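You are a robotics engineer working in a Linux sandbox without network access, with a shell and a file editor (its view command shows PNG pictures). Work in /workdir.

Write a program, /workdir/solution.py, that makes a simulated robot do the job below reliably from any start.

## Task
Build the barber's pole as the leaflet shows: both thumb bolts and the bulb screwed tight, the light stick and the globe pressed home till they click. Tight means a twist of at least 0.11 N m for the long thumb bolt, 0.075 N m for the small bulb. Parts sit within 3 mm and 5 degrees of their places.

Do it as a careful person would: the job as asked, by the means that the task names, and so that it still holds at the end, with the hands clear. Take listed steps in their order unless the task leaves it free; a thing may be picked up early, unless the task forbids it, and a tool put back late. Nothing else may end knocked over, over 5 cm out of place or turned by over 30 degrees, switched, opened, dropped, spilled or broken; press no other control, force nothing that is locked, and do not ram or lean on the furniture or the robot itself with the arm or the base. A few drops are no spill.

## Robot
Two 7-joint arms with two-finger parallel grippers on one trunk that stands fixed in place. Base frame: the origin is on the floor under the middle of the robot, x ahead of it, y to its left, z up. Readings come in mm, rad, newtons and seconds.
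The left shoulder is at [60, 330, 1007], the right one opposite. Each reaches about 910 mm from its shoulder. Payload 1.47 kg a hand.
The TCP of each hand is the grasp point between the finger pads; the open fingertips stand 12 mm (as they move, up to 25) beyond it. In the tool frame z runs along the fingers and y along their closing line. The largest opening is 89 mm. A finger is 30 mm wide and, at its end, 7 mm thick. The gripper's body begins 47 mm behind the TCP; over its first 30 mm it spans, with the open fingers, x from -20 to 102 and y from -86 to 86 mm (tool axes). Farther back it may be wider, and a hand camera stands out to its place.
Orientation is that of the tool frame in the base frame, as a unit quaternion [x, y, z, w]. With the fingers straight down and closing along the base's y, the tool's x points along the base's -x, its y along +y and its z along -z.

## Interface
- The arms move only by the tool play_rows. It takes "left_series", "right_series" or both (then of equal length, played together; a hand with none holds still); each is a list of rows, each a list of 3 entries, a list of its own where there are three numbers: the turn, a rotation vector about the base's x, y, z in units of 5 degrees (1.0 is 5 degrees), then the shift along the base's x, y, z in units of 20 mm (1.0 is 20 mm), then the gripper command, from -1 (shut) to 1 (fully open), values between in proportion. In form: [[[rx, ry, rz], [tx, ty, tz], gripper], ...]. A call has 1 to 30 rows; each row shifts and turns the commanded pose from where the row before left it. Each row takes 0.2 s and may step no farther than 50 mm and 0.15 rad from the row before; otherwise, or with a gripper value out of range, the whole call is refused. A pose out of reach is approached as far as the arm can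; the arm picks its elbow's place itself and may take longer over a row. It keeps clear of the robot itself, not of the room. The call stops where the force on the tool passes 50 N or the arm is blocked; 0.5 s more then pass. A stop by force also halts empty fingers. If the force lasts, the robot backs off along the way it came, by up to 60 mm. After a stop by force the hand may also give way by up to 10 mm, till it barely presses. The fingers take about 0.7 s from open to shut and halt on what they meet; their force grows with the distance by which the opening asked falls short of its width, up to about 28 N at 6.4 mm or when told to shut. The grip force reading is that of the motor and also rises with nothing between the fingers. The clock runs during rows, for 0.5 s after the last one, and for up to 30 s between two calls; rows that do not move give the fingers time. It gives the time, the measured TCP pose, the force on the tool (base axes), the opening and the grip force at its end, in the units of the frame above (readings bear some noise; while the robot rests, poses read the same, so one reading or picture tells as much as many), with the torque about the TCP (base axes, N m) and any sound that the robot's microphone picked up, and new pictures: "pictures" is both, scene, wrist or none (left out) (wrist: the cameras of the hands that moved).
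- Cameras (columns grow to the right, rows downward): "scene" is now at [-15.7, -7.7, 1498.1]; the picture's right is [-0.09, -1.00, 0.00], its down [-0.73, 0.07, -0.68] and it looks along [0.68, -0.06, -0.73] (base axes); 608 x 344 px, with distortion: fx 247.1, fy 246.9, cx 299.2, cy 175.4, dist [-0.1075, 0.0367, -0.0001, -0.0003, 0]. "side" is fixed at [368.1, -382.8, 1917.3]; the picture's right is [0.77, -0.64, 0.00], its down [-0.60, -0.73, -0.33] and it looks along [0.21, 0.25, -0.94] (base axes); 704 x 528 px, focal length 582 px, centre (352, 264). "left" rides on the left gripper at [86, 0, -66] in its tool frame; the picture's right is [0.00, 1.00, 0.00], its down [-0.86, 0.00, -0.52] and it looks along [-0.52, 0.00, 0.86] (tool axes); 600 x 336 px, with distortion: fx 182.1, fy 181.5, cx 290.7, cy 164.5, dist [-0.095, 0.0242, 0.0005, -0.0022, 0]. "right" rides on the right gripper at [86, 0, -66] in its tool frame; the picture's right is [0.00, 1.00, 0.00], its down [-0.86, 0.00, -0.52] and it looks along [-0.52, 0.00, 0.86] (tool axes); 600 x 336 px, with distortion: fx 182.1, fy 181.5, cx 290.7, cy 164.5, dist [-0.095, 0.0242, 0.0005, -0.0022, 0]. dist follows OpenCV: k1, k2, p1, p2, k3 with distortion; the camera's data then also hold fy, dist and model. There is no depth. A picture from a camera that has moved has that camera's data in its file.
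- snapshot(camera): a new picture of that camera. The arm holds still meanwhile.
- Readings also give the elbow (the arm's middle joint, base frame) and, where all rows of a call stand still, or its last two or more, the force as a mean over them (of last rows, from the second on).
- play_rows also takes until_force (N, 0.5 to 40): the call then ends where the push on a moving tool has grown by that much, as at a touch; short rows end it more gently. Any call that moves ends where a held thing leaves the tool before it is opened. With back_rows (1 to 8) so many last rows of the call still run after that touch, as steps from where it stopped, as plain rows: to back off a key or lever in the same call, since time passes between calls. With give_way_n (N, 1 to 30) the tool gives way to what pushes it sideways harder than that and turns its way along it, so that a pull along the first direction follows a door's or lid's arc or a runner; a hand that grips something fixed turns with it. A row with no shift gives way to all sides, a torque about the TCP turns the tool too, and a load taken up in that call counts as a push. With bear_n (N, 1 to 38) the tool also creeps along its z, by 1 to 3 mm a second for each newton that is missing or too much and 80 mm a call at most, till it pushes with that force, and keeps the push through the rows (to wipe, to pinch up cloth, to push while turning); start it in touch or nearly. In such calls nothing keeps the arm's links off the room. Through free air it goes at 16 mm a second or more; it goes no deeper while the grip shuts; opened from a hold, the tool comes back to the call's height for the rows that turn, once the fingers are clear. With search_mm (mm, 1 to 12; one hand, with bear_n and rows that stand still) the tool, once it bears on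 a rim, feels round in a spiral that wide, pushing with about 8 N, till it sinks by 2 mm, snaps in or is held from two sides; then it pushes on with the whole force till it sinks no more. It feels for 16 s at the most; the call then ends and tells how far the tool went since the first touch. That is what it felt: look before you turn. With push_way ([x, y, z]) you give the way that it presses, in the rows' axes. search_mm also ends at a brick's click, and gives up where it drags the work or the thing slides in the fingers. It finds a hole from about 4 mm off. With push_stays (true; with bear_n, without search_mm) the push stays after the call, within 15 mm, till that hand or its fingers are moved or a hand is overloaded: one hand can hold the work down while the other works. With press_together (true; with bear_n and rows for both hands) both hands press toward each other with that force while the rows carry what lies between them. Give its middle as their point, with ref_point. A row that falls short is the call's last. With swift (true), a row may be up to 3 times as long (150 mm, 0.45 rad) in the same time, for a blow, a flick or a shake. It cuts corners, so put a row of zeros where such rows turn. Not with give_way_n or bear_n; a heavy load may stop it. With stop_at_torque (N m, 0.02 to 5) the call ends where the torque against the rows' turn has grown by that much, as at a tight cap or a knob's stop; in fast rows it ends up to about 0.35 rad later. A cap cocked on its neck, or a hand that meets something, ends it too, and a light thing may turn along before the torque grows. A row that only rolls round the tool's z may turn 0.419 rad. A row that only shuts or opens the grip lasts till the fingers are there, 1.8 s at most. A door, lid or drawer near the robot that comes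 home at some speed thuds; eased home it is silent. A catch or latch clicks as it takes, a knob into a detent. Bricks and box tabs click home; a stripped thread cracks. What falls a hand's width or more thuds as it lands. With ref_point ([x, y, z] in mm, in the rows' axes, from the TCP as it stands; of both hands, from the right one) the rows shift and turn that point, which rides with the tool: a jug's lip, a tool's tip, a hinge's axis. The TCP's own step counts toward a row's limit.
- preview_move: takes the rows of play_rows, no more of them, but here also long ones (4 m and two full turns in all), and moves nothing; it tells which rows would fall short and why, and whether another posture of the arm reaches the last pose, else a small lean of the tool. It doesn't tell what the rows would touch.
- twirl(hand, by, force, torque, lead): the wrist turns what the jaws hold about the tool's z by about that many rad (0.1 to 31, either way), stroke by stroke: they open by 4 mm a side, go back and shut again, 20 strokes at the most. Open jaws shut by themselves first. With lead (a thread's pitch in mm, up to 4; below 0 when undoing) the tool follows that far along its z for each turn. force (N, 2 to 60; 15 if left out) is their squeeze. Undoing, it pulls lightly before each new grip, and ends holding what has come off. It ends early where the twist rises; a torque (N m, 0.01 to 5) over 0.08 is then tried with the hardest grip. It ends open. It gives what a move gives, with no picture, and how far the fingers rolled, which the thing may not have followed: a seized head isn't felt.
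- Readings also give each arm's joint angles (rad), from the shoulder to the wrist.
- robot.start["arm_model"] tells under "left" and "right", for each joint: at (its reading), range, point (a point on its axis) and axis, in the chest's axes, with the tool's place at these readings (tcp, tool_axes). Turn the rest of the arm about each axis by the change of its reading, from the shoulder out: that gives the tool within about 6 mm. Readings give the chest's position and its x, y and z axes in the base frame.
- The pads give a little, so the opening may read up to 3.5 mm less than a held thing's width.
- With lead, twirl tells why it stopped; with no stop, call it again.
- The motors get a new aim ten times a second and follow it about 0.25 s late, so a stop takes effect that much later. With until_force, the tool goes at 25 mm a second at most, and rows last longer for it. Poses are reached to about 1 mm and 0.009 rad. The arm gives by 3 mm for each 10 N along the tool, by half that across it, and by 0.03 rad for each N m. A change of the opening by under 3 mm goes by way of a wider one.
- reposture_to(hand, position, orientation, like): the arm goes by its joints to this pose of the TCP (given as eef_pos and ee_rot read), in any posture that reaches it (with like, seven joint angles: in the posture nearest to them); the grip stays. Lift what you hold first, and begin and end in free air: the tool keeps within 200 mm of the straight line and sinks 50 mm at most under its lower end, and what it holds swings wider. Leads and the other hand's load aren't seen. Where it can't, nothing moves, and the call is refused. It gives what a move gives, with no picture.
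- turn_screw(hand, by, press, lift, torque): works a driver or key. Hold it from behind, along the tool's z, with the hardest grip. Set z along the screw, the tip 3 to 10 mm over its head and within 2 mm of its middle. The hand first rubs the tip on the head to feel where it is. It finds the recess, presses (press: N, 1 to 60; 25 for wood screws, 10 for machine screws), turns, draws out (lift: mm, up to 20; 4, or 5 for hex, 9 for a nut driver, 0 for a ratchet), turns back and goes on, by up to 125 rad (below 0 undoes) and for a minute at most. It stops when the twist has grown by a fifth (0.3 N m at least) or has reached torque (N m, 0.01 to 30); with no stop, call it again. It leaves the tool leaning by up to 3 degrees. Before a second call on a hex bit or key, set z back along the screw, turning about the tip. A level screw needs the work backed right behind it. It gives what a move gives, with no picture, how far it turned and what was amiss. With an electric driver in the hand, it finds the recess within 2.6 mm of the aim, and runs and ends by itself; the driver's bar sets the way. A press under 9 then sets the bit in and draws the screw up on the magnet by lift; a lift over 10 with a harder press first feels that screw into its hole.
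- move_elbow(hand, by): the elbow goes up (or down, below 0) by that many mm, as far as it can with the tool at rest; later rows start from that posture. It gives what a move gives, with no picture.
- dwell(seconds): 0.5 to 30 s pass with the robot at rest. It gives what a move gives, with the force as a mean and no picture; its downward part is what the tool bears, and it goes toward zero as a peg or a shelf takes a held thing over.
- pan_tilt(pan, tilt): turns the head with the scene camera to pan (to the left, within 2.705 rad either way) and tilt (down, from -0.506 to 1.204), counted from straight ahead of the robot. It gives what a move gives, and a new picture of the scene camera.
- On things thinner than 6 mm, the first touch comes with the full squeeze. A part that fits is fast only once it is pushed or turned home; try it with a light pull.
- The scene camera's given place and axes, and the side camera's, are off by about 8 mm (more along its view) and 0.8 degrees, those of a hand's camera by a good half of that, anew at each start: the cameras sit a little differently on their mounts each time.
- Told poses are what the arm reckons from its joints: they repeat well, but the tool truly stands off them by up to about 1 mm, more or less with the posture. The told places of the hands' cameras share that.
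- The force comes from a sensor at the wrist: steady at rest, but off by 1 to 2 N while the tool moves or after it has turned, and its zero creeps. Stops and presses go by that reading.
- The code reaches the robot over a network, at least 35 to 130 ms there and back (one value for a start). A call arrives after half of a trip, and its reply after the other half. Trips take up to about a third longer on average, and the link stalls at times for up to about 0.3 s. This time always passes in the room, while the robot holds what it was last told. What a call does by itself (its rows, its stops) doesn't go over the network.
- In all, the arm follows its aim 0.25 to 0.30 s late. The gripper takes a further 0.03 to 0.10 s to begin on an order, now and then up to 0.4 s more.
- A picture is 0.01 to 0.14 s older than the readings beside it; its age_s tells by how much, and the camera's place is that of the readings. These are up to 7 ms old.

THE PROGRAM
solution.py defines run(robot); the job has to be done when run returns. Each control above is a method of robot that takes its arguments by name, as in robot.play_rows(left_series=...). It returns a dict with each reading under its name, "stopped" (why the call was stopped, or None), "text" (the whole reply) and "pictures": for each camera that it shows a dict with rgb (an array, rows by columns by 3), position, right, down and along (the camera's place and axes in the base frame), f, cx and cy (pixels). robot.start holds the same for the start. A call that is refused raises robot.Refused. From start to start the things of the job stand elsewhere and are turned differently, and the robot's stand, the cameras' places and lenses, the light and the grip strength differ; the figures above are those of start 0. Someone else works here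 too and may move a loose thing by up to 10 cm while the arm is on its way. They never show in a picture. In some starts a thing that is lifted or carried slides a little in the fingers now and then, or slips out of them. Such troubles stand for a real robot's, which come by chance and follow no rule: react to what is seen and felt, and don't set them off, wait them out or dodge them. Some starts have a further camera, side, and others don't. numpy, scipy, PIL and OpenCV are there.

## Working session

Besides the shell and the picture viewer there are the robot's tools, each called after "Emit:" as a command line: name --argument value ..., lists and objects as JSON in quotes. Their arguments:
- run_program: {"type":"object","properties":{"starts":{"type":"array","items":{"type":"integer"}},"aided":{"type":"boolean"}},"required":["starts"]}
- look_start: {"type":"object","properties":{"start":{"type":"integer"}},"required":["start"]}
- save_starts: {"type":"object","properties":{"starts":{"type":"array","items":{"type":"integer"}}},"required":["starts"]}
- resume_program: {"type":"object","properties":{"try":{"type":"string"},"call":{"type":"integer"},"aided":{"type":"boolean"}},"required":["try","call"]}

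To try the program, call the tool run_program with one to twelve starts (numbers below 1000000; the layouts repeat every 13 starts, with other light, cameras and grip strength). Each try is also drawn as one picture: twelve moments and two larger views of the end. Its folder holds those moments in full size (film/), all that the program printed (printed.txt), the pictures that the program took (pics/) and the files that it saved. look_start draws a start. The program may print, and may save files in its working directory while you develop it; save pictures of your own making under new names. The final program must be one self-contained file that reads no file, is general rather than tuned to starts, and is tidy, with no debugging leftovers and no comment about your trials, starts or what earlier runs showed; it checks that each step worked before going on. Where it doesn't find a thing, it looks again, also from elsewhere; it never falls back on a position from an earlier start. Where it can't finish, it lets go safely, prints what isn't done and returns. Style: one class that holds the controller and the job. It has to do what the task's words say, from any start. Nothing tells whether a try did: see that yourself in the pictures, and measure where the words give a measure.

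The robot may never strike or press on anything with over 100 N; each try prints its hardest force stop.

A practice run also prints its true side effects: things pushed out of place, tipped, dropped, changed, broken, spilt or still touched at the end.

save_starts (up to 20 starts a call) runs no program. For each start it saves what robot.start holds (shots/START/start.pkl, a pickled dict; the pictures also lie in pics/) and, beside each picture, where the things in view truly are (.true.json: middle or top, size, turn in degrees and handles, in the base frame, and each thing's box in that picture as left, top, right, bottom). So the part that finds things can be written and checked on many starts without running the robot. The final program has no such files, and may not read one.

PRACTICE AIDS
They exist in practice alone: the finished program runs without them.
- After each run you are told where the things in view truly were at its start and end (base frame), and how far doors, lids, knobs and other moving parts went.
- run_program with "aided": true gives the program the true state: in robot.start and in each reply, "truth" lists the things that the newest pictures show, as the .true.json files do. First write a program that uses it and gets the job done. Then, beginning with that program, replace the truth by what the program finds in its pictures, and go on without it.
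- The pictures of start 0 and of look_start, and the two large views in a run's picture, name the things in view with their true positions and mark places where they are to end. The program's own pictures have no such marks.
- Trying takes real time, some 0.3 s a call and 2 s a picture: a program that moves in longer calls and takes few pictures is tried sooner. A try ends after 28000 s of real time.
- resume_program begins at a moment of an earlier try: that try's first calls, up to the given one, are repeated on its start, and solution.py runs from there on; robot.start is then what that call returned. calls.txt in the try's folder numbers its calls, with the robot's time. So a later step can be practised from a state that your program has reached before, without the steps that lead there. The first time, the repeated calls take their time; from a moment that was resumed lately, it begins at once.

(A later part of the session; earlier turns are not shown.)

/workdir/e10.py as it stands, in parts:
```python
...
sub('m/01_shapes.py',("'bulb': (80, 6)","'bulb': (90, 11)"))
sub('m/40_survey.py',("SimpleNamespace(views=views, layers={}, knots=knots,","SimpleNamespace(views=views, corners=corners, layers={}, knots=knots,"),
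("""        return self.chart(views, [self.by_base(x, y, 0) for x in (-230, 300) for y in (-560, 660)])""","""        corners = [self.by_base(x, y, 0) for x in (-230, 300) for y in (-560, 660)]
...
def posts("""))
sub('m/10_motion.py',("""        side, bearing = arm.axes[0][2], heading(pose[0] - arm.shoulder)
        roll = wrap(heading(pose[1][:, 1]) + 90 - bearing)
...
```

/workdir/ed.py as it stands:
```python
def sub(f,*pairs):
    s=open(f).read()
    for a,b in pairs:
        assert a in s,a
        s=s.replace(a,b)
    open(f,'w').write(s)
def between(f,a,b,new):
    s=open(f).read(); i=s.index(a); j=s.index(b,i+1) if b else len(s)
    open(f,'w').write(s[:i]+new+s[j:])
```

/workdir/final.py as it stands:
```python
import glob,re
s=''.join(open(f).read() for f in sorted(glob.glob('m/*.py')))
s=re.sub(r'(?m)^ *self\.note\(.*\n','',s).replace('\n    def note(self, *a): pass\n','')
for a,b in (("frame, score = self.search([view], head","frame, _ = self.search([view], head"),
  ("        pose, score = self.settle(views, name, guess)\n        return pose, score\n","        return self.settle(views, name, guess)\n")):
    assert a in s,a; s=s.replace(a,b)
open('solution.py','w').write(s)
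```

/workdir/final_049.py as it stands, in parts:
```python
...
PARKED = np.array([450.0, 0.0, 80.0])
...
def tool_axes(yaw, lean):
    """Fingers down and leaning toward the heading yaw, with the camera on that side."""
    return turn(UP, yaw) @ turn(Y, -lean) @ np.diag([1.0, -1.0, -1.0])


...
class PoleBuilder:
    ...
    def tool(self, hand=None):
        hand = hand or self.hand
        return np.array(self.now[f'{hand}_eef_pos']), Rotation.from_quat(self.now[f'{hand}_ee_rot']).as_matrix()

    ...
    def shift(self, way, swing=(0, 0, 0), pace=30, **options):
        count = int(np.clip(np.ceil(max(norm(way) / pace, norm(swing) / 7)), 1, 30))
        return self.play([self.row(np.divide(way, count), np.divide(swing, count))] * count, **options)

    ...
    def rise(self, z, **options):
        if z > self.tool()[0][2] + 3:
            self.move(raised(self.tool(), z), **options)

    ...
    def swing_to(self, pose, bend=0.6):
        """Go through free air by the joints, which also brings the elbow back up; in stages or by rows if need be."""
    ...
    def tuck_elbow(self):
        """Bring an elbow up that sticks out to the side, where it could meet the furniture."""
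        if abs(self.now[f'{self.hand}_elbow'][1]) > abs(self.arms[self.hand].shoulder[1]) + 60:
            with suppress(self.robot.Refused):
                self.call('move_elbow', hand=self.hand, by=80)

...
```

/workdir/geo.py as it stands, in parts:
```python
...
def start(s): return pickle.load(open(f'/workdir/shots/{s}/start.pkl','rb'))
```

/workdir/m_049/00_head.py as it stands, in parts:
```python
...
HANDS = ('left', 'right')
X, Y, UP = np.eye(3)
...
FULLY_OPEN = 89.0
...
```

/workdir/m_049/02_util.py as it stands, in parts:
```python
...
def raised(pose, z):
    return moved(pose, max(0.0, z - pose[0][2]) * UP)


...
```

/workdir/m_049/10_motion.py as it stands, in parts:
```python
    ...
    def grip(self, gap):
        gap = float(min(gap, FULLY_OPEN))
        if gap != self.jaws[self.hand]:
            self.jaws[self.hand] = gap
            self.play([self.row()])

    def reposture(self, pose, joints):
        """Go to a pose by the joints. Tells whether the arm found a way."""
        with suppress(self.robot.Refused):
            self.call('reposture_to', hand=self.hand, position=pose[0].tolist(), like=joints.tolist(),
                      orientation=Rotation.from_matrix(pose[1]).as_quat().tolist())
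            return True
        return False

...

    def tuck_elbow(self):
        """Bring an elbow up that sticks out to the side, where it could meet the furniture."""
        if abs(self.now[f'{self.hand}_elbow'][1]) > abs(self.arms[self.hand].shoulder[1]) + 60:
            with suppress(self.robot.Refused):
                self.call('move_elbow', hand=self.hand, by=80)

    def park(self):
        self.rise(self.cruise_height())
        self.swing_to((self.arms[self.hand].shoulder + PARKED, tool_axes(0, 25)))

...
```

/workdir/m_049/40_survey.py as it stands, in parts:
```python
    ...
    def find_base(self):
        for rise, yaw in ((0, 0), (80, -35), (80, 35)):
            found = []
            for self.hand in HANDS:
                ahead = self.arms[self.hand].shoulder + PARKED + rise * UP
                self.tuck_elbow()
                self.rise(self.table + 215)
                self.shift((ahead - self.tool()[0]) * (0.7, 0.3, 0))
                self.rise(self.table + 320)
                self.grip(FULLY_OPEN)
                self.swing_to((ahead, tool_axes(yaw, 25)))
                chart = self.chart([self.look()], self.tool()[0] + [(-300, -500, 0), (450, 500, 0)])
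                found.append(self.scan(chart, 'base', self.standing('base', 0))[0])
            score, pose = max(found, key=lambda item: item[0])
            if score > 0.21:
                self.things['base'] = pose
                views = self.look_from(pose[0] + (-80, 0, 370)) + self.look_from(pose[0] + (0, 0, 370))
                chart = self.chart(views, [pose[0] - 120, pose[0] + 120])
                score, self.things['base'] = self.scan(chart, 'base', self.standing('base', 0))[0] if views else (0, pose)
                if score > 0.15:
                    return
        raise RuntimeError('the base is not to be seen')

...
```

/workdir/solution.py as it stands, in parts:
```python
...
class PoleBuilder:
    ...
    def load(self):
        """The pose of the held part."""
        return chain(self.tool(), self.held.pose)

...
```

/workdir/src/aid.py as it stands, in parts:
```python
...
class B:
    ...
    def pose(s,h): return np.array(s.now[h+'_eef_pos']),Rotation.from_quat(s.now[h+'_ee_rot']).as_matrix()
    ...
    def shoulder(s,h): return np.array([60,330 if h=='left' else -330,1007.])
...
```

View /workdir/runs/050_start222/film.png

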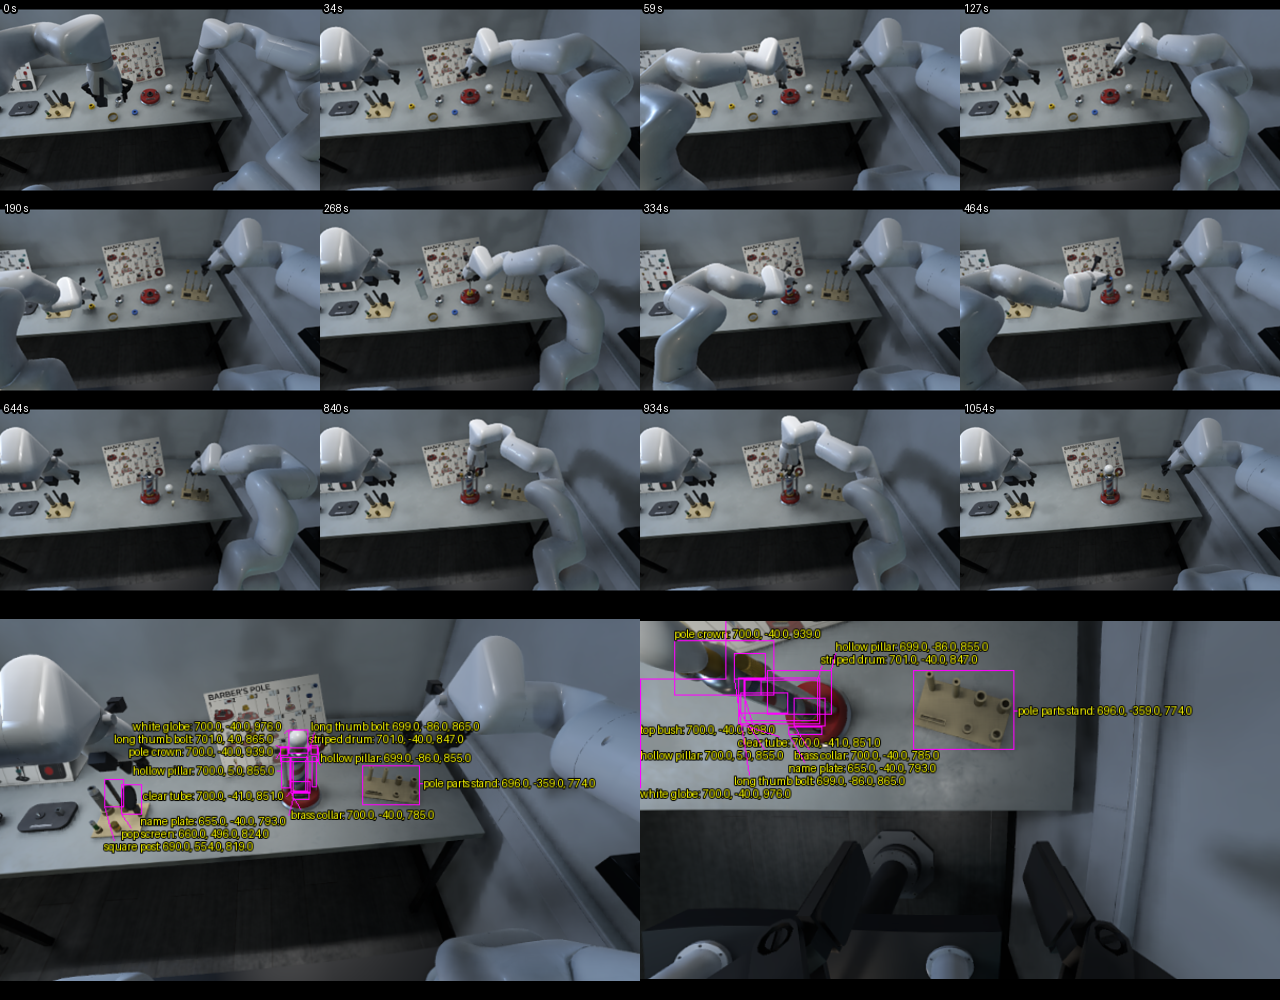

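```bash
cd /workdir && python - <<'E'
import pickle,glob
R=[]
for f in glob.glob('shots/*/start.pkl'):
    s=pickle.load(open(f,'rb')); n=int(f.split('/')[1]); R.append((s['right_elbow'][1],n,n%13,s['right_elbow'],s['right_eef_pos'],s['right_joint angles'],s['left_elbow']))
print(len(R))
for r in sorted(R)[:14]: print(*r[1:])
E
for d in runs/043_start196 runs/044_start196; do echo $d; cat $d/printed.txt | cut -c1-200 | head -30; done; diff <(cat m_046/*.py) runs/044_start196/solution.py | tail -40 | cut -c1-260
```

```text
54
196 1 [181.9, -485.0, 1230.1] [563.9, -296.2, 992.9] [1.967, -0.716, -1.524, 1.798, -0.723, 1.429, -2.56] [126.1, 303.0, 1296.3]
13 0 [68.1, -482.9, 1262.1] [435.1, -267.6, 989.8] [1.337, -0.625, -0.967, 2.267, -0.524, 1.302, -2.519] [50.2, 358.0, 1303.1]
8 8 [5.1, -481.0, 1257.1] [385.4, -307.4, 1086.4] [1.025, -0.705, -0.642, 2.155, -0.4, 1.583, -2.639] [69.2, 315.0, 1303.9]
222 1 [191.1, -480.1, 1228.0] [575.2, -296.7, 1009.5] [2.023, -0.721, -1.541, 1.712, -0.724, 1.482, -2.573] [37.9, 375.8, 1300.0]
7 7 [-5.0, -461.9, 1265.9] [372.4, -275.0, 1088.3] [0.937, -0.663, -0.522, 2.182, -0.312, 1.555, -2.625] [79.9, 316.9, 1304.1]
32 6 [-4.9, -458.1, 1268.0] [375.8, -270.1, 1066.5] [0.916, -0.649, -0.524, 2.239, -0.307, 1.487, -2.628] [48.1, 345.9, 1304.1]
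3 3 [42.8, -456.9, 1275.9] [437.2, -299.1, 988.8] [1.115, -0.538, -0.878, 2.283, -0.428, 1.253, -2.688] [53.0, 342.1, 1303.9]
10 10 [77.9, -452.2, 1278.1] [473.2, -296.6, 990.3] [1.335, -0.483, -1.082, 2.162, -0.447, 1.251, -2.686] [94.1, 402.9, 1294.0]
204 9 [42.0, -448.9, 1280.0] [405.4, -222.7, 1030.5] [1.147, -0.539, -0.679, 2.236, -0.335, 1.351, -2.527] [62.1, 343.0, 1303.9]
213 5 [20.0, -448.2, 1276.9] [390.4, -248.8, 1098.4] [1.021, -0.572, -0.555, 2.093, -0.29, 1.552, -2.594] [38.0, 412.9, 1292.0]
9 9 [82.0, -447.8, 1279.0] [421.3, -190.8, 1058.8] [1.428, -0.517, -0.833, 2.077, -0.377, 1.44, -2.424] [37.0, 358.9, 1302.1]
211 3 [6.1, -447.0, 1274.8] [385.9, -255.1, 1055.0] [0.929, -0.593, -0.529, 2.241, -0.288, 1.433, -2.623] [76.1, 331.1, 1303.9]
210 2 [43.0, -443.2, 1282.0] [406.1, -223.0, 1078.8] [1.143, -0.522, -0.637, 2.096, -0.304, 1.482, -2.541] [38.1, 364.8, 1301.9]
1 1 [23.9, -443.1, 1280.0] [394.8, -242.8, 1098.5] [1.026, -0.55, -0.555, 2.079, -0.283, 1.541, -2.595] [83.1, 314.9, 1303.0]
runs/043_start196
play_rows [ 526.  -306.3  993. ] [145.9, -501.0, 1235.3] [ 1.8 -0.7 -1.4  2.  -0.7  1.4 -2.5] None
play_rows [ 526.4 -306.2 1059.6] [144.1, -486.1, 1245.9] [ 1.8 -0.7 -1.3  1.8 -0.6  1.6 -2.6] None
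reposture_to [ 510.  -329.9 1087.3] [-14.1, -329.9, 1295.0] [-0.  -0.4  0.   2.3 -0.   0.9  0. ] None
runs/044_start196
move_elbow [ 563.8 -296.   992.6] [148.9, -384.0, 1286.3] [ 2.1 -0.3 -1.9  1.8 -0.3  1.2 -2.9] None
play_rows [ 526.9 -306.4  993.2] [108.1, -361.1, 1298.9] [ 1.5 -0.1 -1.3  2.  -0.1  1.2 -3. ] None
play_rows [ 526.2 -306.3 1059.6] [103.8, -373.0, 1298.0] [ 1.4 -0.2 -1.3  1.8 -0.2  1.4 -3. ] None
reposture_to [ 510.  -329.8 1087.1] [-12.8, -329.9, 1296.0] [ 0.  -0.4 -0.   2.3  0.   0.9  0. ] None
1435,1436c1435,1436
<     def inspect(self, name, felt):
<         """See from the side that a part has come to rest on its seat; a rougher match will do if that was felt too."""
---
>     def inspect(self, name):
>         """See from the side that a part has come to rest on its seat."""
1442,1443c1442
<         proud = pose[0][2] - self.seat(name)[0][2]
<         return pose, score > SEATED_SCORE.get(name, 0.36) - 0.04 * felt and proud < 4.5 + 2.5 * felt
---
>         return pose, score > SEATED_SCORE.get(name, 0.36) and pose[0][2] - self.seat(name)[0][2] < 4.5
1482c1481
<             plan, felt, self.sounds = self.plan(name), False, ''
---
>             plan, self.sounds = self.plan(name), ''
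1493d1491
<                     felt = True
1501c1499
<                 last, seated = self.inspect(name, felt)
---
>                 last, seated = self.inspect(name)
1604a1603,1620
> 
> np.set_printoptions(precision=1,suppress=True,linewidth=200)
> class Dev(PoleBuilder):
>     ims=[]
>     def call(s,control,**k):
>         super().call(control,**k)
>         if s.hand=='right':
>             print(control,s.tool()[0],s.now['right_elbow'],np.array(s.now['right_joint angles']),s.now['stopped']); s.shot()
>     def shot(s): s.ims.append(s.robot.snapshot(camera='scene')['pictures']['scene']['rgb'])
>     def scan(s,*a):
>         if s.hand=='right': raise StopIteration
>         s.shot()
>         return [(0,0)]
> def run(robot):
>     b=Dev(robot); robot.pan_tilt(pan=-1.5,tilt=0.6); b.shot()
>     try: b.find_base()
>     except StopIteration: pass
>     cv2.imwrite('shelf.png',np.hstack([(255*(i[40:320,120:480,::-1]/255)**.6).astype('uint8') for i in b.ims]))
```

```bash
cd /workdir && cat > solution.py <<'E'
import numpy as np,cv2
def run(robot):
    ims=[]
    def shot(): ims.append(robot.snapshot(camera='scene')['pictures']['scene']['rgb'])
    robot.pan_tilt(pan=-1.5,tilt=0.6); shot()
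    for _ in range(5):
        o=robot.move_elbow(hand='right',by=15); print(o['right_elbow'],o['stopped']); shot()
    I=[cv2.resize((255*(i[40:320,120:480,::-1]/255)**.6).astype('uint8'),None,fx=1.6,fy=1.6) for i in ims]
    cv2.imwrite('shelf.png',np.vstack([np.hstack(I[:3]),np.hstack(I[3:])]))
E
```

```text
(no output)
```

Emit:
resume_program --try "050_start222" --call 3

```text
start 222: the program ran to its end; ended at 14 s after 12 calls; force stops 0; side effects: none; picture: runs/052_start222/film.png
truly, at the start (base frame, mm): drive ring middle [660.0, 352.0, 750.0], turned 75.0 degrees; striped drum middle [915.0, 311.0, 799.0], turned -173.0 degrees; top bush middle [579.0, 66.0, 748.0], turned 120.0 degrees; clear tube middle [740.0, 280.0, 815.0], turned 66.0 degrees; brass collar middle [557.0, 202.0, 749.0], turned 122.0 degrees; hollow pillar middle [721.0, -392.0, 820.0], turned -106.0 degrees; hollow pillar middle [706.0, -442.0, 820.0], turned -106.0 degrees; pole crown middle [693.0, 168.0, 759.0], turned 161.0 degrees; name plate middle [681.0, -293.0, 766.0], turned -106.0 degrees; light stick middle [645.0, -424.0, 813.0], turned -106.0 degrees; long thumb bolt middle [750.0, -293.0, 835.0], turned -106.0 degrees; long thumb bolt middle [735.0, -342.0, 835.0], turned -106.0 degrees; small bulb middle [620.0, -183.0, 761.0], turned -99.0 degrees; white globe middle [750.0, -179.0, 772.0], turned -9.0 degrees; pole parts stand middle [696.0, -358.0, 774.0], turned -106.0 degrees; pole base middle [700.0, -40.0, 769.0], turned -90.0 degrees
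truly, at the end (base frame, mm): drive ring middle [660.0, 352.0, 750.0], turned 75.0 degrees; striped drum middle [915.0, 311.0, 799.0], turned -173.0 degrees; top bush middle [579.0, 66.0, 748.0], turned 120.0 degrees; clear tube middle [740.0, 280.0, 815.0], turned 66.0 degrees; brass collar middle [557.0, 202.0, 749.0], turned 122.0 degrees; hollow pillar middle [721.0, -392.0, 820.0], turned -106.0 degrees; hollow pillar middle [706.0, -442.0, 820.0], turned -106.0 degrees; pole crown middle [693.0, 168.0, 759.0], turned 161.0 degrees; name plate middle [681.0, -293.0, 766.0], turned -106.0 degrees; light stick middle [645.0, -424.0, 813.0], turned -106.0 degrees; long thumb bolt middle [750.0, -293.0, 835.0], turned -106.0 degrees; long thumb bolt middle [735.0, -342.0, 835.0], turned -106.0 degrees; small bulb middle [620.0, -183.0, 761.0], turned -99.0 degrees; white globe middle [750.0, -179.0, 772.0], turned -9.0 degrees; pole parts stand middle [696.0, -358.0, 774.0], turned -106.0 degrees; pop screen middle [660.0, 496.0, 824.0], turned -90.0 degrees
[182.0, -462.8, 1243.9] None
[173.9, -443.0, 1258.1] None
[166.9, -423.0, 1269.1] None
[160.1, -394.0, 1280.0] None
[151.9, -339.9, 1289.9] None
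```

```bash
cd /workdir && cp final_049.py solution.py; cp runs/051_start222/shelf.png v/a.png
```

```text
cp: cannot stat 'runs/051_start222/shelf.png': No such file or directory
```

View /workdir/v/a.png

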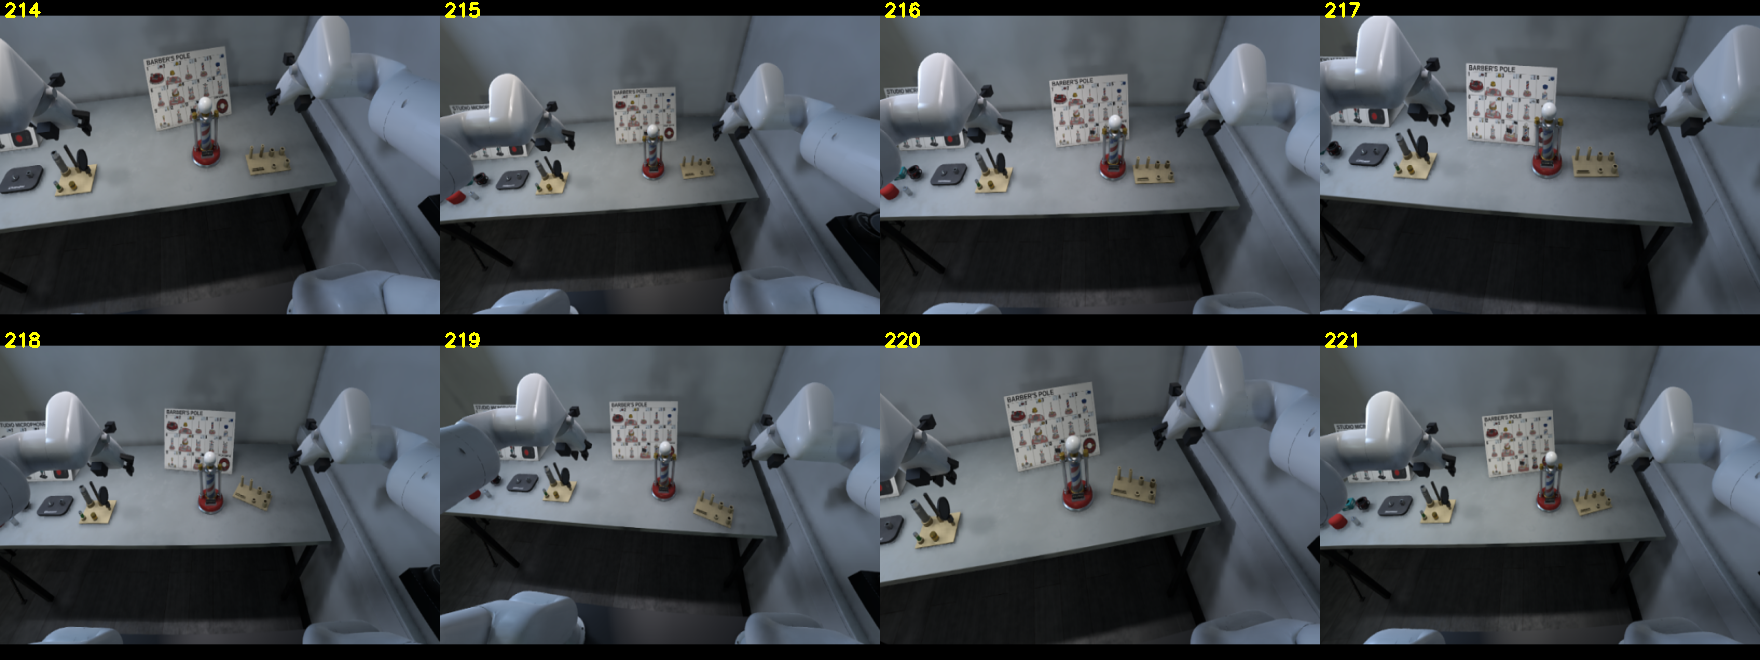

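```bash
cd /workdir && cp runs/052_start222/shelf.png v/a.png; grep -n "WATCH" runs/041_start196/log.txt | awk '{print $1,$4}' | tr '\n' ' ' | cut -c1-1800; tail -2 runs/041_start196/log.txt | cut -c1-200; wc -l runs/041_start196/calls.txt
```

```text
grep: runs/041_start196/log.txt: No such file or directory
tail: cannot open 'runs/041_start196/log.txt' for reading: No such file or directory
wc: runs/041_start196/calls.txt: No such file or directory
```

View /workdir/runs/052_start222/shelf.png

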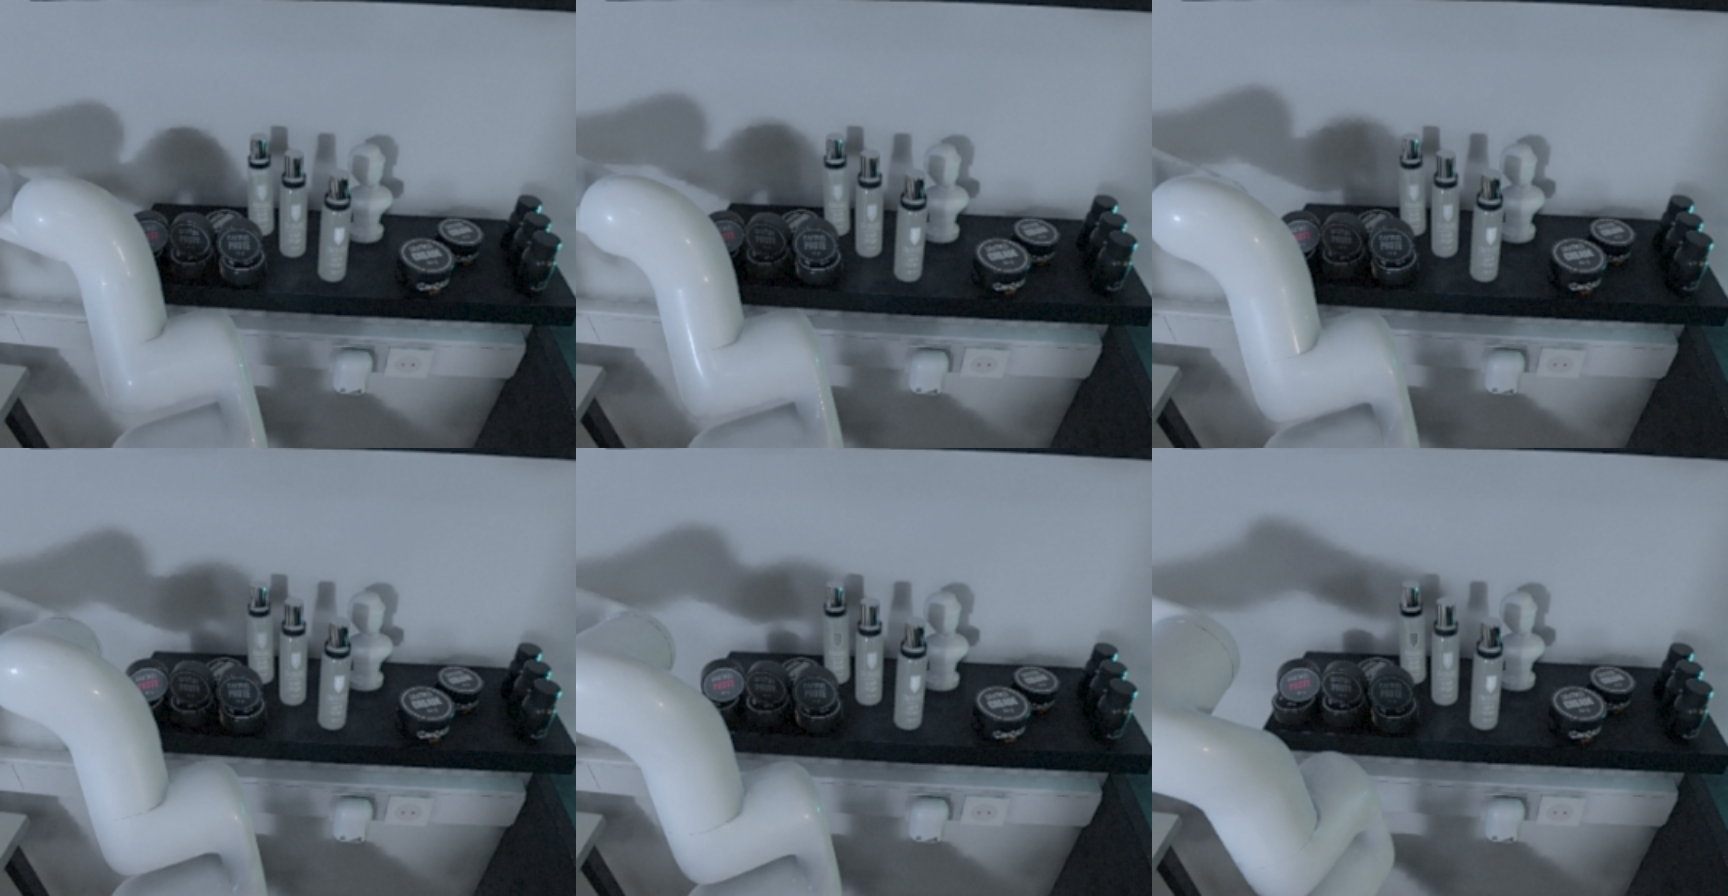

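```bash
cd /workdir && cat > look_shelf.py <<'E'
import numpy as np,cv2
def run(robot):
    o=robot.start; print(o['right_elbow'],o['right_joint angles'])
    robot.pan_tilt(pan=-1.5,tilt=0.6); i=robot.snapshot(camera='scene')['pictures']['scene']['rgb']
    cv2.imwrite('shelf.png',cv2.resize((255*(i[40:320,120:480,::-1]/255)**.6).astype('uint8'),None,fx=1.6,fy=1.6))
E
python - <<'E'
import pickle,glob
start=pickle.load(open('shots/222/start.pkl','rb')); start={k:v for k,v in start.items() if k not in('pictures','text','truth')}
open('solution.py','w').write(open('final_049.py').read()+f'''
import pickle
np.set_printoptions(precision=2,suppress=True,linewidth=200)
class Dev(PoleBuilder):
    ims=[]
    def call(s,control,**k):
        super().call(control,**k)
        print(control,s.tool()[0],s.now['right_elbow'],np.array(s.now['right_joint angles']),s.now['stopped'],s.now.get('heard')); s.shot()
    def shot(s): s.ims.append(s.robot.snapshot(camera='scene')['pictures']['scene']['rgb'])
def run(robot):
    self=Dev(SimpleNamespace(start=pickle.loads({pickle.dumps(start)!r}))); self.robot=robot; self.hand='right'; robot.pan_tilt(pan=-1.5,tilt=0.6)
    ahead = self.arms[self.hand].shoulder + PARKED
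    self.tuck_elbow()
    self.rise(self.table + 215)
    self.shift((ahead - self.tool()[0]) * (0.7, 0.3, 0))
    self.rise(self.table + 320)
    self.swing_to((ahead, tool_axes(0, 25)))
    cv2.imwrite('shelf.png',np.hstack([(255*(i[40:340,90:480,::-1]/255)**.6).astype('uint8') for i in self.ims]))
''')
E
```

```text
(no output)
```

Emit:
resume_program --try "050_start222" --call 3

```text
start 222: the program ran to its end; ended at 16 s after 9 calls; force stops 0; side effects: paste was pushed out of place; paste was pushed out of place; picture: runs/053_start222/film.png
truly, at the start (base frame, mm): drive ring middle [660.0, 352.0, 750.0], turned 75.0 degrees; striped drum middle [915.0, 311.0, 799.0], turned -173.0 degrees; top bush middle [579.0, 66.0, 748.0], turned 120.0 degrees; clear tube middle [740.0, 280.0, 815.0], turned 66.0 degrees; brass collar middle [557.0, 202.0, 749.0], turned 122.0 degrees; hollow pillar middle [721.0, -392.0, 820.0], turned -106.0 degrees; hollow pillar middle [706.0, -442.0, 820.0], turned -106.0 degrees; pole crown middle [693.0, 168.0, 759.0], turned 161.0 degrees; name plate middle [681.0, -293.0, 766.0], turned -106.0 degrees; light stick middle [645.0, -424.0, 813.0], turned -106.0 degrees; long thumb bolt middle [750.0, -293.0, 835.0], turned -106.0 degrees; long thumb bolt middle [735.0, -342.0, 835.0], turned -106.0 degrees; small bulb middle [620.0, -183.0, 761.0], turned -99.0 degrees; white globe middle [750.0, -179.0, 772.0], turned -9.0 degrees; pole parts stand middle [696.0, -358.0, 774.0], turned -106.0 degrees; pole base middle [700.0, -40.0, 769.0], turned -90.0 degrees
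truly, at the end (base frame, mm): drive ring middle [660.0, 352.0, 750.0], turned 75.0 degrees; striped drum middle [915.0, 311.0, 799.0], turned -173.0 degrees; top bush middle [579.0, 66.0, 748.0], turned 120.0 degrees; clear tube middle [740.0, 280.0, 815.0], turned 66.0 degrees; brass collar middle [557.0, 202.0, 749.0], turned 122.0 degrees; hollow pillar middle [721.0, -392.0, 820.0], turned -106.0 degrees; hollow pillar middle [706.0, -442.0, 820.0], turned -106.0 degrees; pole crown middle [693.0, 168.0, 759.0], turned 161.0 degrees; name plate middle [681.0, -293.0, 766.0], turned -106.0 degrees; light stick middle [645.0, -424.0, 813.0], turned -106.0 degrees; long thumb bolt middle [750.0, -293.0, 835.0], turned -106.0 degrees; long thumb bolt middle [735.0, -342.0, 835.0], turned -106.0 degrees; small bulb middle [620.0, -183.0, 761.0], turned -99.0 degrees; white globe middle [750.0, -179.0, 772.0], turned -9.0 degrees; pop screen middle [660.0, 496.0, 824.0], turned -90.0 degrees; pole parts stand middle [696.0, -358.0, 774.0], turned -106.0 degrees
move_elbow [ 575.1 -296.  1009.5] [157.9, -382.0, 1282.9] [ 2.21 -0.27 -2.02  1.75 -0.25  1.28 -2.89] None None
play_rows [ 529.5 -306.1 1010.1] [158.0, -514.3, 1218.9] [ 1.81 -0.81 -1.33  1.89 -0.78  1.51 -2.5 ] None None
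play_rows [ 529.1 -306.4 1059.5] [158.0, -500.0, 1230.7] [ 1.83 -0.75 -1.28  1.76 -0.72  1.62 -2.54] None None
reposture_to [ 510.  -330.1 1087.2] [-13.9, -330.2, 1294.9] [ 0.   -0.43 -0.    2.27 -0.    0.87  0.  ] None None
```

```bash
cd /workdir && cp solution.py first_moves.py; cp final_049.py solution.py; cp $(ls -d runs/*start222 | tail -1)/shelf.png v/a.png
```

```text
(no output)
```

View /workdir/v/a.png

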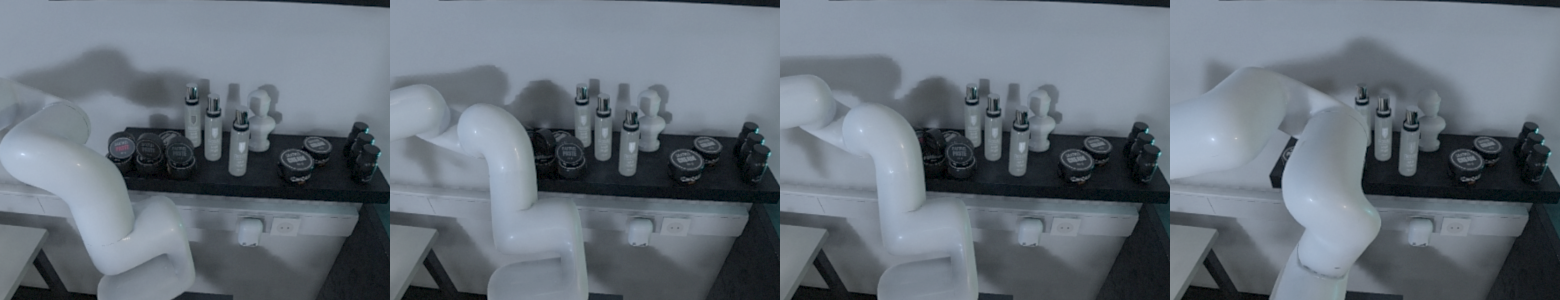

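Emit:
save_starts --starts '[1301,1314,1327,1340,1353,1366,1379,1392,1300,1302,1303,1304,1305,1306,1307,1308,1309,1310,1311,1312]'

```text
shots/1301: start.pkl, pics/000_scene.true.json, pics/000_right.true.json, pics/000_left.true.json, pics/000_side.true.json
shots/1314: start.pkl, pics/000_scene.true.json, pics/000_right.true.json, pics/000_left.true.json, pics/000_side.true.json
shots/1327: start.pkl, pics/000_scene.true.json, pics/000_right.true.json, pics/000_left.true.json, pics/000_side.true.json
shots/1340: start.pkl, pics/000_scene.true.json, pics/000_right.true.json, pics/000_left.true.json, pics/000_side.true.json
shots/1353: start.pkl, pics/000_scene.true.json, pics/000_right.true.json, pics/000_left.true.json, pics/000_side.true.json
shots/1366: start.pkl, pics/000_scene.true.json, pics/000_right.true.json, pics/000_left.true.json, pics/000_side.true.json
shots/1379: start.pkl, pics/000_scene.true.json, pics/000_right.true.json, pics/000_left.true.json, pics/000_side.true.json
shots/1392: start.pkl, pics/000_scene.true.json, pics/000_right.true.json, pics/000_left.true.json, pics/000_side.true.json
shots/1300: start.pkl, pics/000_scene.true.json, pics/000_right.true.json, pics/000_left.true.json, pics/000_side.true.json
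shots/1302: start.pkl, pics/000_scene.true.json, pics/000_right.true.json, pics/000_left.true.json, pics/000_side.true.json
shots/1303: start.pkl, pics/000_scene.true.json, pics/000_right.true.json, pics/000_left.true.json, pics/000_side.true.json
shots/1304: start.pkl, pics/000_scene.true.json, pics/000_right.true.json, pics/000_left.true.json, pics/000_side.true.json
shots/1305: start.pkl, pics/000_scene.true.json, pics/000_right.true.json, pics/000_left.true.json, pics/000_side.true.json
shots/1306: start.pkl, pics/000_scene.true.json, pics/000_right.true.json, pics/000_left.true.json, pics/000_side.true.json
shots/1307: start.pkl, pics/000_scene.true.json, pics/000_right.true.json, pics/000_left.true.json, pics/000_side.true.json
shots/1308: start.pkl, pics/000_scene.true.json, pics/000_right.true.json, pics/000_left.true.json, pics/000_side.true.json
shots/1309: start.pkl, pics/000_scene.true.json, pics/000_right.true.json, pics/000_left.true.json, pics/000_side.true.json
shots/1310: start.pkl, pics/000_scene.true.json, pics/000_right.true.json, pics/000_left.true.json, pics/000_side.true.json
shots/1311: start.pkl, pics/000_scene.true.json, pics/000_right.true.json, pics/000_left.true.json, pics/000_side.true.json
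shots/1312: start.pkl, pics/000_scene.true.json, pics/000_right.true.json, pics/000_left.true.json, pics/000_side.true.json
```

```bash
cd /workdir && python - <<'E'
from ed import *
between('m/10_motion.py','    def tuck_elbow(self):','    def park(self):','''    def unfold(self, pose):
        """Bring a hand from where it starts to this pose, clear of the furniture.

        An elbow that sticks out to the side is raised, and the arm goes by its joints, as rows may let it out again.
        """
        if abs(self.now[f'{self.hand}_elbow'][1]) > abs(self.arms[self.hand].shoulder[1]) + 60:
            with suppress(self.robot.Refused):
                self.call('move_elbow', hand=self.hand, by=80)
            self.reposture(raised(self.tool(), self.table + 320), np.array(self.now[f'{self.hand}_joint angles']))
        else:
            self.rise(self.table + 215)
            self.shift((pose[0] - self.tool()[0]) * (0.7, 0.3, 0))
            self.rise(self.table + 320)
        self.swing_to(pose)

''')
sub('m/40_survey.py',('''                ahead = self.arms[self.hand].shoulder + PARKED + rise * UP
                self.tuck_elbow()
                self.rise(self.table + 215)
                self.shift((ahead - self.tool()[0]) * (0.7, 0.3, 0))
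                self.rise(self.table + 320)
                self.grip(FULLY_OPEN)
                self.swing_to((ahead, tool_axes(yaw, 25)))
''','''                self.unfold((self.arms[self.hand].shoulder + PARKED + rise * UP, tool_axes(yaw, 25)))
'''))
E
python - <<'E'
import pickle,glob,numpy as np
S={int(f.split('/')[1]):pickle.load(open(f,'rb')) for f in glob.glob('shots/*/start.pkl')}
I=lambda a:[int(x) for x in a]
for h in('right','left'):
    out=[n for n,s in S.items() if abs(s[h+'_elbow'][1])>390]; P=np.array([S[n][h+'_eef_pos'] for n in out])
    print(h,'out',len(out),'of',len(S),P.min(0),P.max(0))
    for n in sorted(out,key=lambda n:-abs(S[n][h+'_elbow'][1])-S[n][h+'_elbow'][0]/2)[:7]: print('  ',n,n%13,I(S[n][h+'_elbow']),I(S[n][h+'_eef_pos']))
print('right in')
for n,s in sorted(S.items(),key=lambda i:i[1]['right_elbow'][1]):
    if abs(s['right_elbow'][1])<=390: print(n,n%13,I(s['right_elbow']),I(s['right_eef_pos']),np.round(s['right_joint angles'],1)[[0,1,2,6]])
print(min(min(s['left_finger_gap'],s['right_finger_gap']) for s in S.values()))
E
```

```text
right out 37 of 74 [ 372.4 -329.1  988.8] [ 575.2 -184.3 1098.5]
   196 1 [181, -485, 1230] [563, -296, 992]
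   222 1 [191, -480, 1228] [575, -296, 1009]
   13 0 [68, -482, 1262] [435, -267, 989]
   10 10 [77, -452, 1278] [473, -296, 990]
   9 9 [82, -447, 1279] [421, -190, 1058]
   8 8 [5, -481, 1257] [385, -307, 1086]
   24 11 [83, -441, 1282] [424, -184, 1038]
left out 8 of 74 [ 364.6  118.3 1000.7] [ 488.3  214.6 1097.5]
   23 10 [138, 455, 1264] [488, 214, 1000]
   31 5 [103, 402, 1293] [439, 143, 1009]
   10 10 [94, 402, 1294] [437, 150, 1065]
   213 5 [38, 412, 1292] [364, 142, 1091]
   1340 1 [41, 403, 1295] [367, 134, 1097]
   1379 1 [44, 401, 1296] [370, 128, 1082]
   24 11 [43, 398, 1296] [370, 127, 1097]
right in
15 2 [193, -372, 1270] [600, -248, 995] [-0.6  0.4  0.9 -2.8]
20 7 [66, -369, 1301] [245, -557, 1160] [ 0.1 -0.1 -0.9 -0.8]
6 6 [0, -352, 1298] [314, -639, 1072] [-0.1 -0.3 -0.6  2.4]
214 6 [7, -348, 1299] [314, -639, 1096] [-0.2 -0.3 -0.6  2.4]
1306 6 [7, -347, 1298] [313, -639, 1098] [-0.2 -0.3 -0.6  2.4]
26 0 [42, -310, 1302] [287, -659, 1054] [-0.9 -0.3 -0.   2.2]
1304 4 [58, -307, 1304] [67, -730, 1005] [-1.5 -0.3 -0.   1.6]
212 4 [56, -306, 1304] [68, -730, 1013] [-1.5 -0.3 -0.   1.6]
30 4 [61, -304, 1303] [68, -729, 1036] [-1.6 -0.3  0.   1.6]
201 6 [72, -296, 1302] [314, -639, 988] [-1.3 -0.3  0.4  2.2]
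1314 1 [-54, -277, 1277] [251, -553, 1134] [-0.5 -0.6 -0.2  2.4]
0 0 [106, -273, 1295] [287, -659, 1024] [-1.8 -0.4  0.7  2. ]
4 4 [49, -273, 1299] [383, -533, 1097] [-1.  -0.3  0.4  2.5]
1305 5 [-39, -258, 1279] [253, -551, 1129] [-0.7 -0.6 -0.1  2.4]
18 5 [-40, -258, 1278] [253, -551, 1127] [-0.7 -0.6 -0.1  2.4]
14 1 [-39, -258, 1278] [251, -553, 1125] [-0.7 -0.6 -0.1  2.4]
1300 0 [92, -255, 1294] [495, -387, 1003] [-1.4 -0.3  1.1  2.8]
28 2 [-27, -251, 1280] [267, -538, 1142] [-0.7 -0.6 -0.   2.4]
5 5 [-45, -247, 1273] [253, -551, 1057] [-0.7 -0.6 -0.1  2.4]
1302 2 [-35, -246, 1276] [267, -538, 1098] [-0.7 -0.6 -0.   2.4]
11 11 [-34, -246, 1276] [265, -540, 1098] [-0.7 -0.6 -0.   2.4]
25 12 [-38, -241, 1274] [262, -543, 1068] [-0.8 -0.6 -0.   2.4]
22 9 [-27, -238, 1277] [261, -543, 1099] [-0.8 -0.6  0.   2.3]
200 5 [-29, -237, 1275] [252, -551, 1079] [-0.8 -0.6 -0.   2.3]
31 5 [-32, -236, 1273] [253, -551, 1049] [-0.8 -0.6 -0.   2.3]
216 8 [66, -236, 1289] [480, -341, 1044] [-1.2 -0.4  1.   2.8]
198 3 [131, -236, 1280] [539, -358, 1049] [-1.8 -0.4  1.5  2.8]
215 7 [37, -229, 1286] [451, -329, 1037] [-1.  -0.5  0.8  2.8]
21 8 [124, -224, 1278] [531, -350, 1016] [-1.7 -0.4  1.4  2.8]
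1327 1 [0, -222, 1277] [251, -552, 1117] [-1.  -0.6  0.1  2.2]
205 10 [-13, -218, 1273] [259, -545, 1052] [-1.  -0.6  0.1  2.3]
17 4 [-1, -217, 1276] [321, -492, 1076] [-1.  -0.6  0.3  2.4]
208 0 [49, -216, 1282] [455, -348, 1052] [-1.1 -0.5  0.9  2.8]
1379 1 [1, -212, 1274] [250, -552, 967] [-1.  -0.6  0.2  2.2]
27 1 [2, -212, 1274] [251, -552, 968] [-1.  -0.6  0.2  2.2]
203 8 [17, -185, 1263] [420, -328, 1008] [-1.  -0.6  0.8  2.7]
1308 8 [22, -177, 1260] [408, -341, 1089] [-1.1 -0.7  0.7  2.7]
88.7
```

```bash
cd /workdir && python - <<'E'
from ed import *
between('m/10_motion.py','    def unfold(self, pose):','    def park(self):','''    def unfold(self, pose):
        """Bring a hand from where it starts to this pose, clear of the furniture at the side.

        Rows may let the elbow swing out, so they serve only to bring in a hand that is itself out at the side.
        """
        beside = abs(self.arms[self.hand].shoulder[1]) + 60
        if abs(self.now[f'{self.hand}_elbow'][1]) > beside:
            with suppress(self.robot.Refused):
                self.call('move_elbow', hand=self.hand, by=80)
        if abs(self.tool()[0][1]) > beside:
            self.rise(self.table + 215)
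            self.shift((pose[0] - self.tool()[0]) * (0.7, 0.3, 0))
            self.rise(self.table + 320)
        elif self.tool()[0][2] < self.table + 310:
            self.reposture(raised(self.tool(), self.table + 320), np.array(self.now[f'{self.hand}_joint angles']))
        self.swing_to(pose)

''')
E
python final.py; cp solution.py final_055.py; cat >> solution.py <<'E'

I=lambda a:[int(x) for x in a]
class Dev(PoleBuilder):
    def call(s,control,**k):
        try: super().call(control,**k)
        except s.robot.Refused as e: print(s.hand[0],'REFUSED',control,str(e)[:80]); raise
        print(s.hand[0],control[:4],I(s.now[s.hand+'_elbow']),s.now['stopped'] or '',s.now.get('heard') or '',end='; ')
def run(robot):
    b=Dev(robot)
    for b.hand in HANDS: b.unfold((b.arms[b.hand].shoulder + PARKED, tool_axes(0, 25)))
E
python - <<'E'
import pickle,glob,numpy as np
S={int(f.split('/')[1]):pickle.load(open(f,'rb')) for f in glob.glob('shots/*/start.pkl')}
I=lambda a:[int(x) for x in a]
L=sorted(S,key=lambda n:S[n]['left_eef_pos'][1])
for n in L[:3]+L[3:-3:6]+L[-3:]: s=S[n]; print(n,n%13,I(s['left_elbow']),I(s['left_eef_pos']),np.round(s['left_joint angles'],1)[[0,1,2,6]],I(s['right_eef_pos']))
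E
```

```text
4 4 [116, 267, 1293] [387, -57, 1097] [ 0.8  0.1  0.1 -2.3] [383, -533, 1097]
30 4 [106, 280, 1297] [390, -37, 1084] [ 0.7  0.1  0.1 -2.3] [68, -729, 1036]
17 4 [106, 279, 1296] [390, -34, 1098] [ 0.7  0.1  0.1 -2.3] [321, -492, 1076]
1304 4 [106, 281, 1297] [390, -33, 1098] [ 0.7  0.1  0.1 -2.3] [67, -730, 1005]
0 0 [48, 341, 1304] [383, 76, 1055] [ 0.7 -0.2 -0.  -2.5] [287, -659, 1024]
1327 1 [92, 309, 1302] [453, 91, 991] [ 0.5 -0.   0.1 -2.6] [251, -552, 1117]
206 11 [39, 357, 1303] [378, 101, 1085] [ 0.8 -0.3 -0.1 -2.5] [401, -231, 1053]
18 5 [36, 361, 1302] [377, 105, 1085] [ 0.8 -0.3 -0.1 -2.5] [253, -551, 1127]
1306 6 [50, 387, 1299] [375, 112, 1083] [ 1.1 -0.4 -0.4 -2.4] [313, -639, 1098]
211 3 [76, 331, 1303] [447, 120, 1041] [ 0.7 -0.1 -0.2 -2.6] [385, -255, 1055]
217 9 [72, 334, 1304] [445, 125, 1042] [ 0.7 -0.2 -0.2 -2.6] [439, -243, 999]
213 5 [38, 412, 1292] [364, 142, 1091] [ 1.1 -0.4 -0.4 -2.4] [390, -248, 1098]
22 9 [62, 343, 1304] [438, 147, 1003] [ 0.7 -0.2 -0.2 -2.7] [261, -543, 1099]
11 11 [48, 357, 1303] [430, 168, 1037] [ 0.7 -0.3 -0.2 -2.7] [265, -540, 1098]
23 10 [138, 455, 1264] [488, 214, 1000] [ 1.8 -0.6 -1.3 -2.4] [409, -215, 1052]
1314 1 [49, 301, 1302] [382, 568, 1070] [-0.9 -0.3  0.2  2.5] [251, -553, 1134]
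29 3 [48, 304, 1302] [382, 568, 1088] [-0.8 -0.3  0.2  2.5] [419, -194, 1047]
1309 9 [130, 386, 1289] [458, 657, 1008] [-0.6  0.1 -0.1  2.4] [448, -227, 1010]
```

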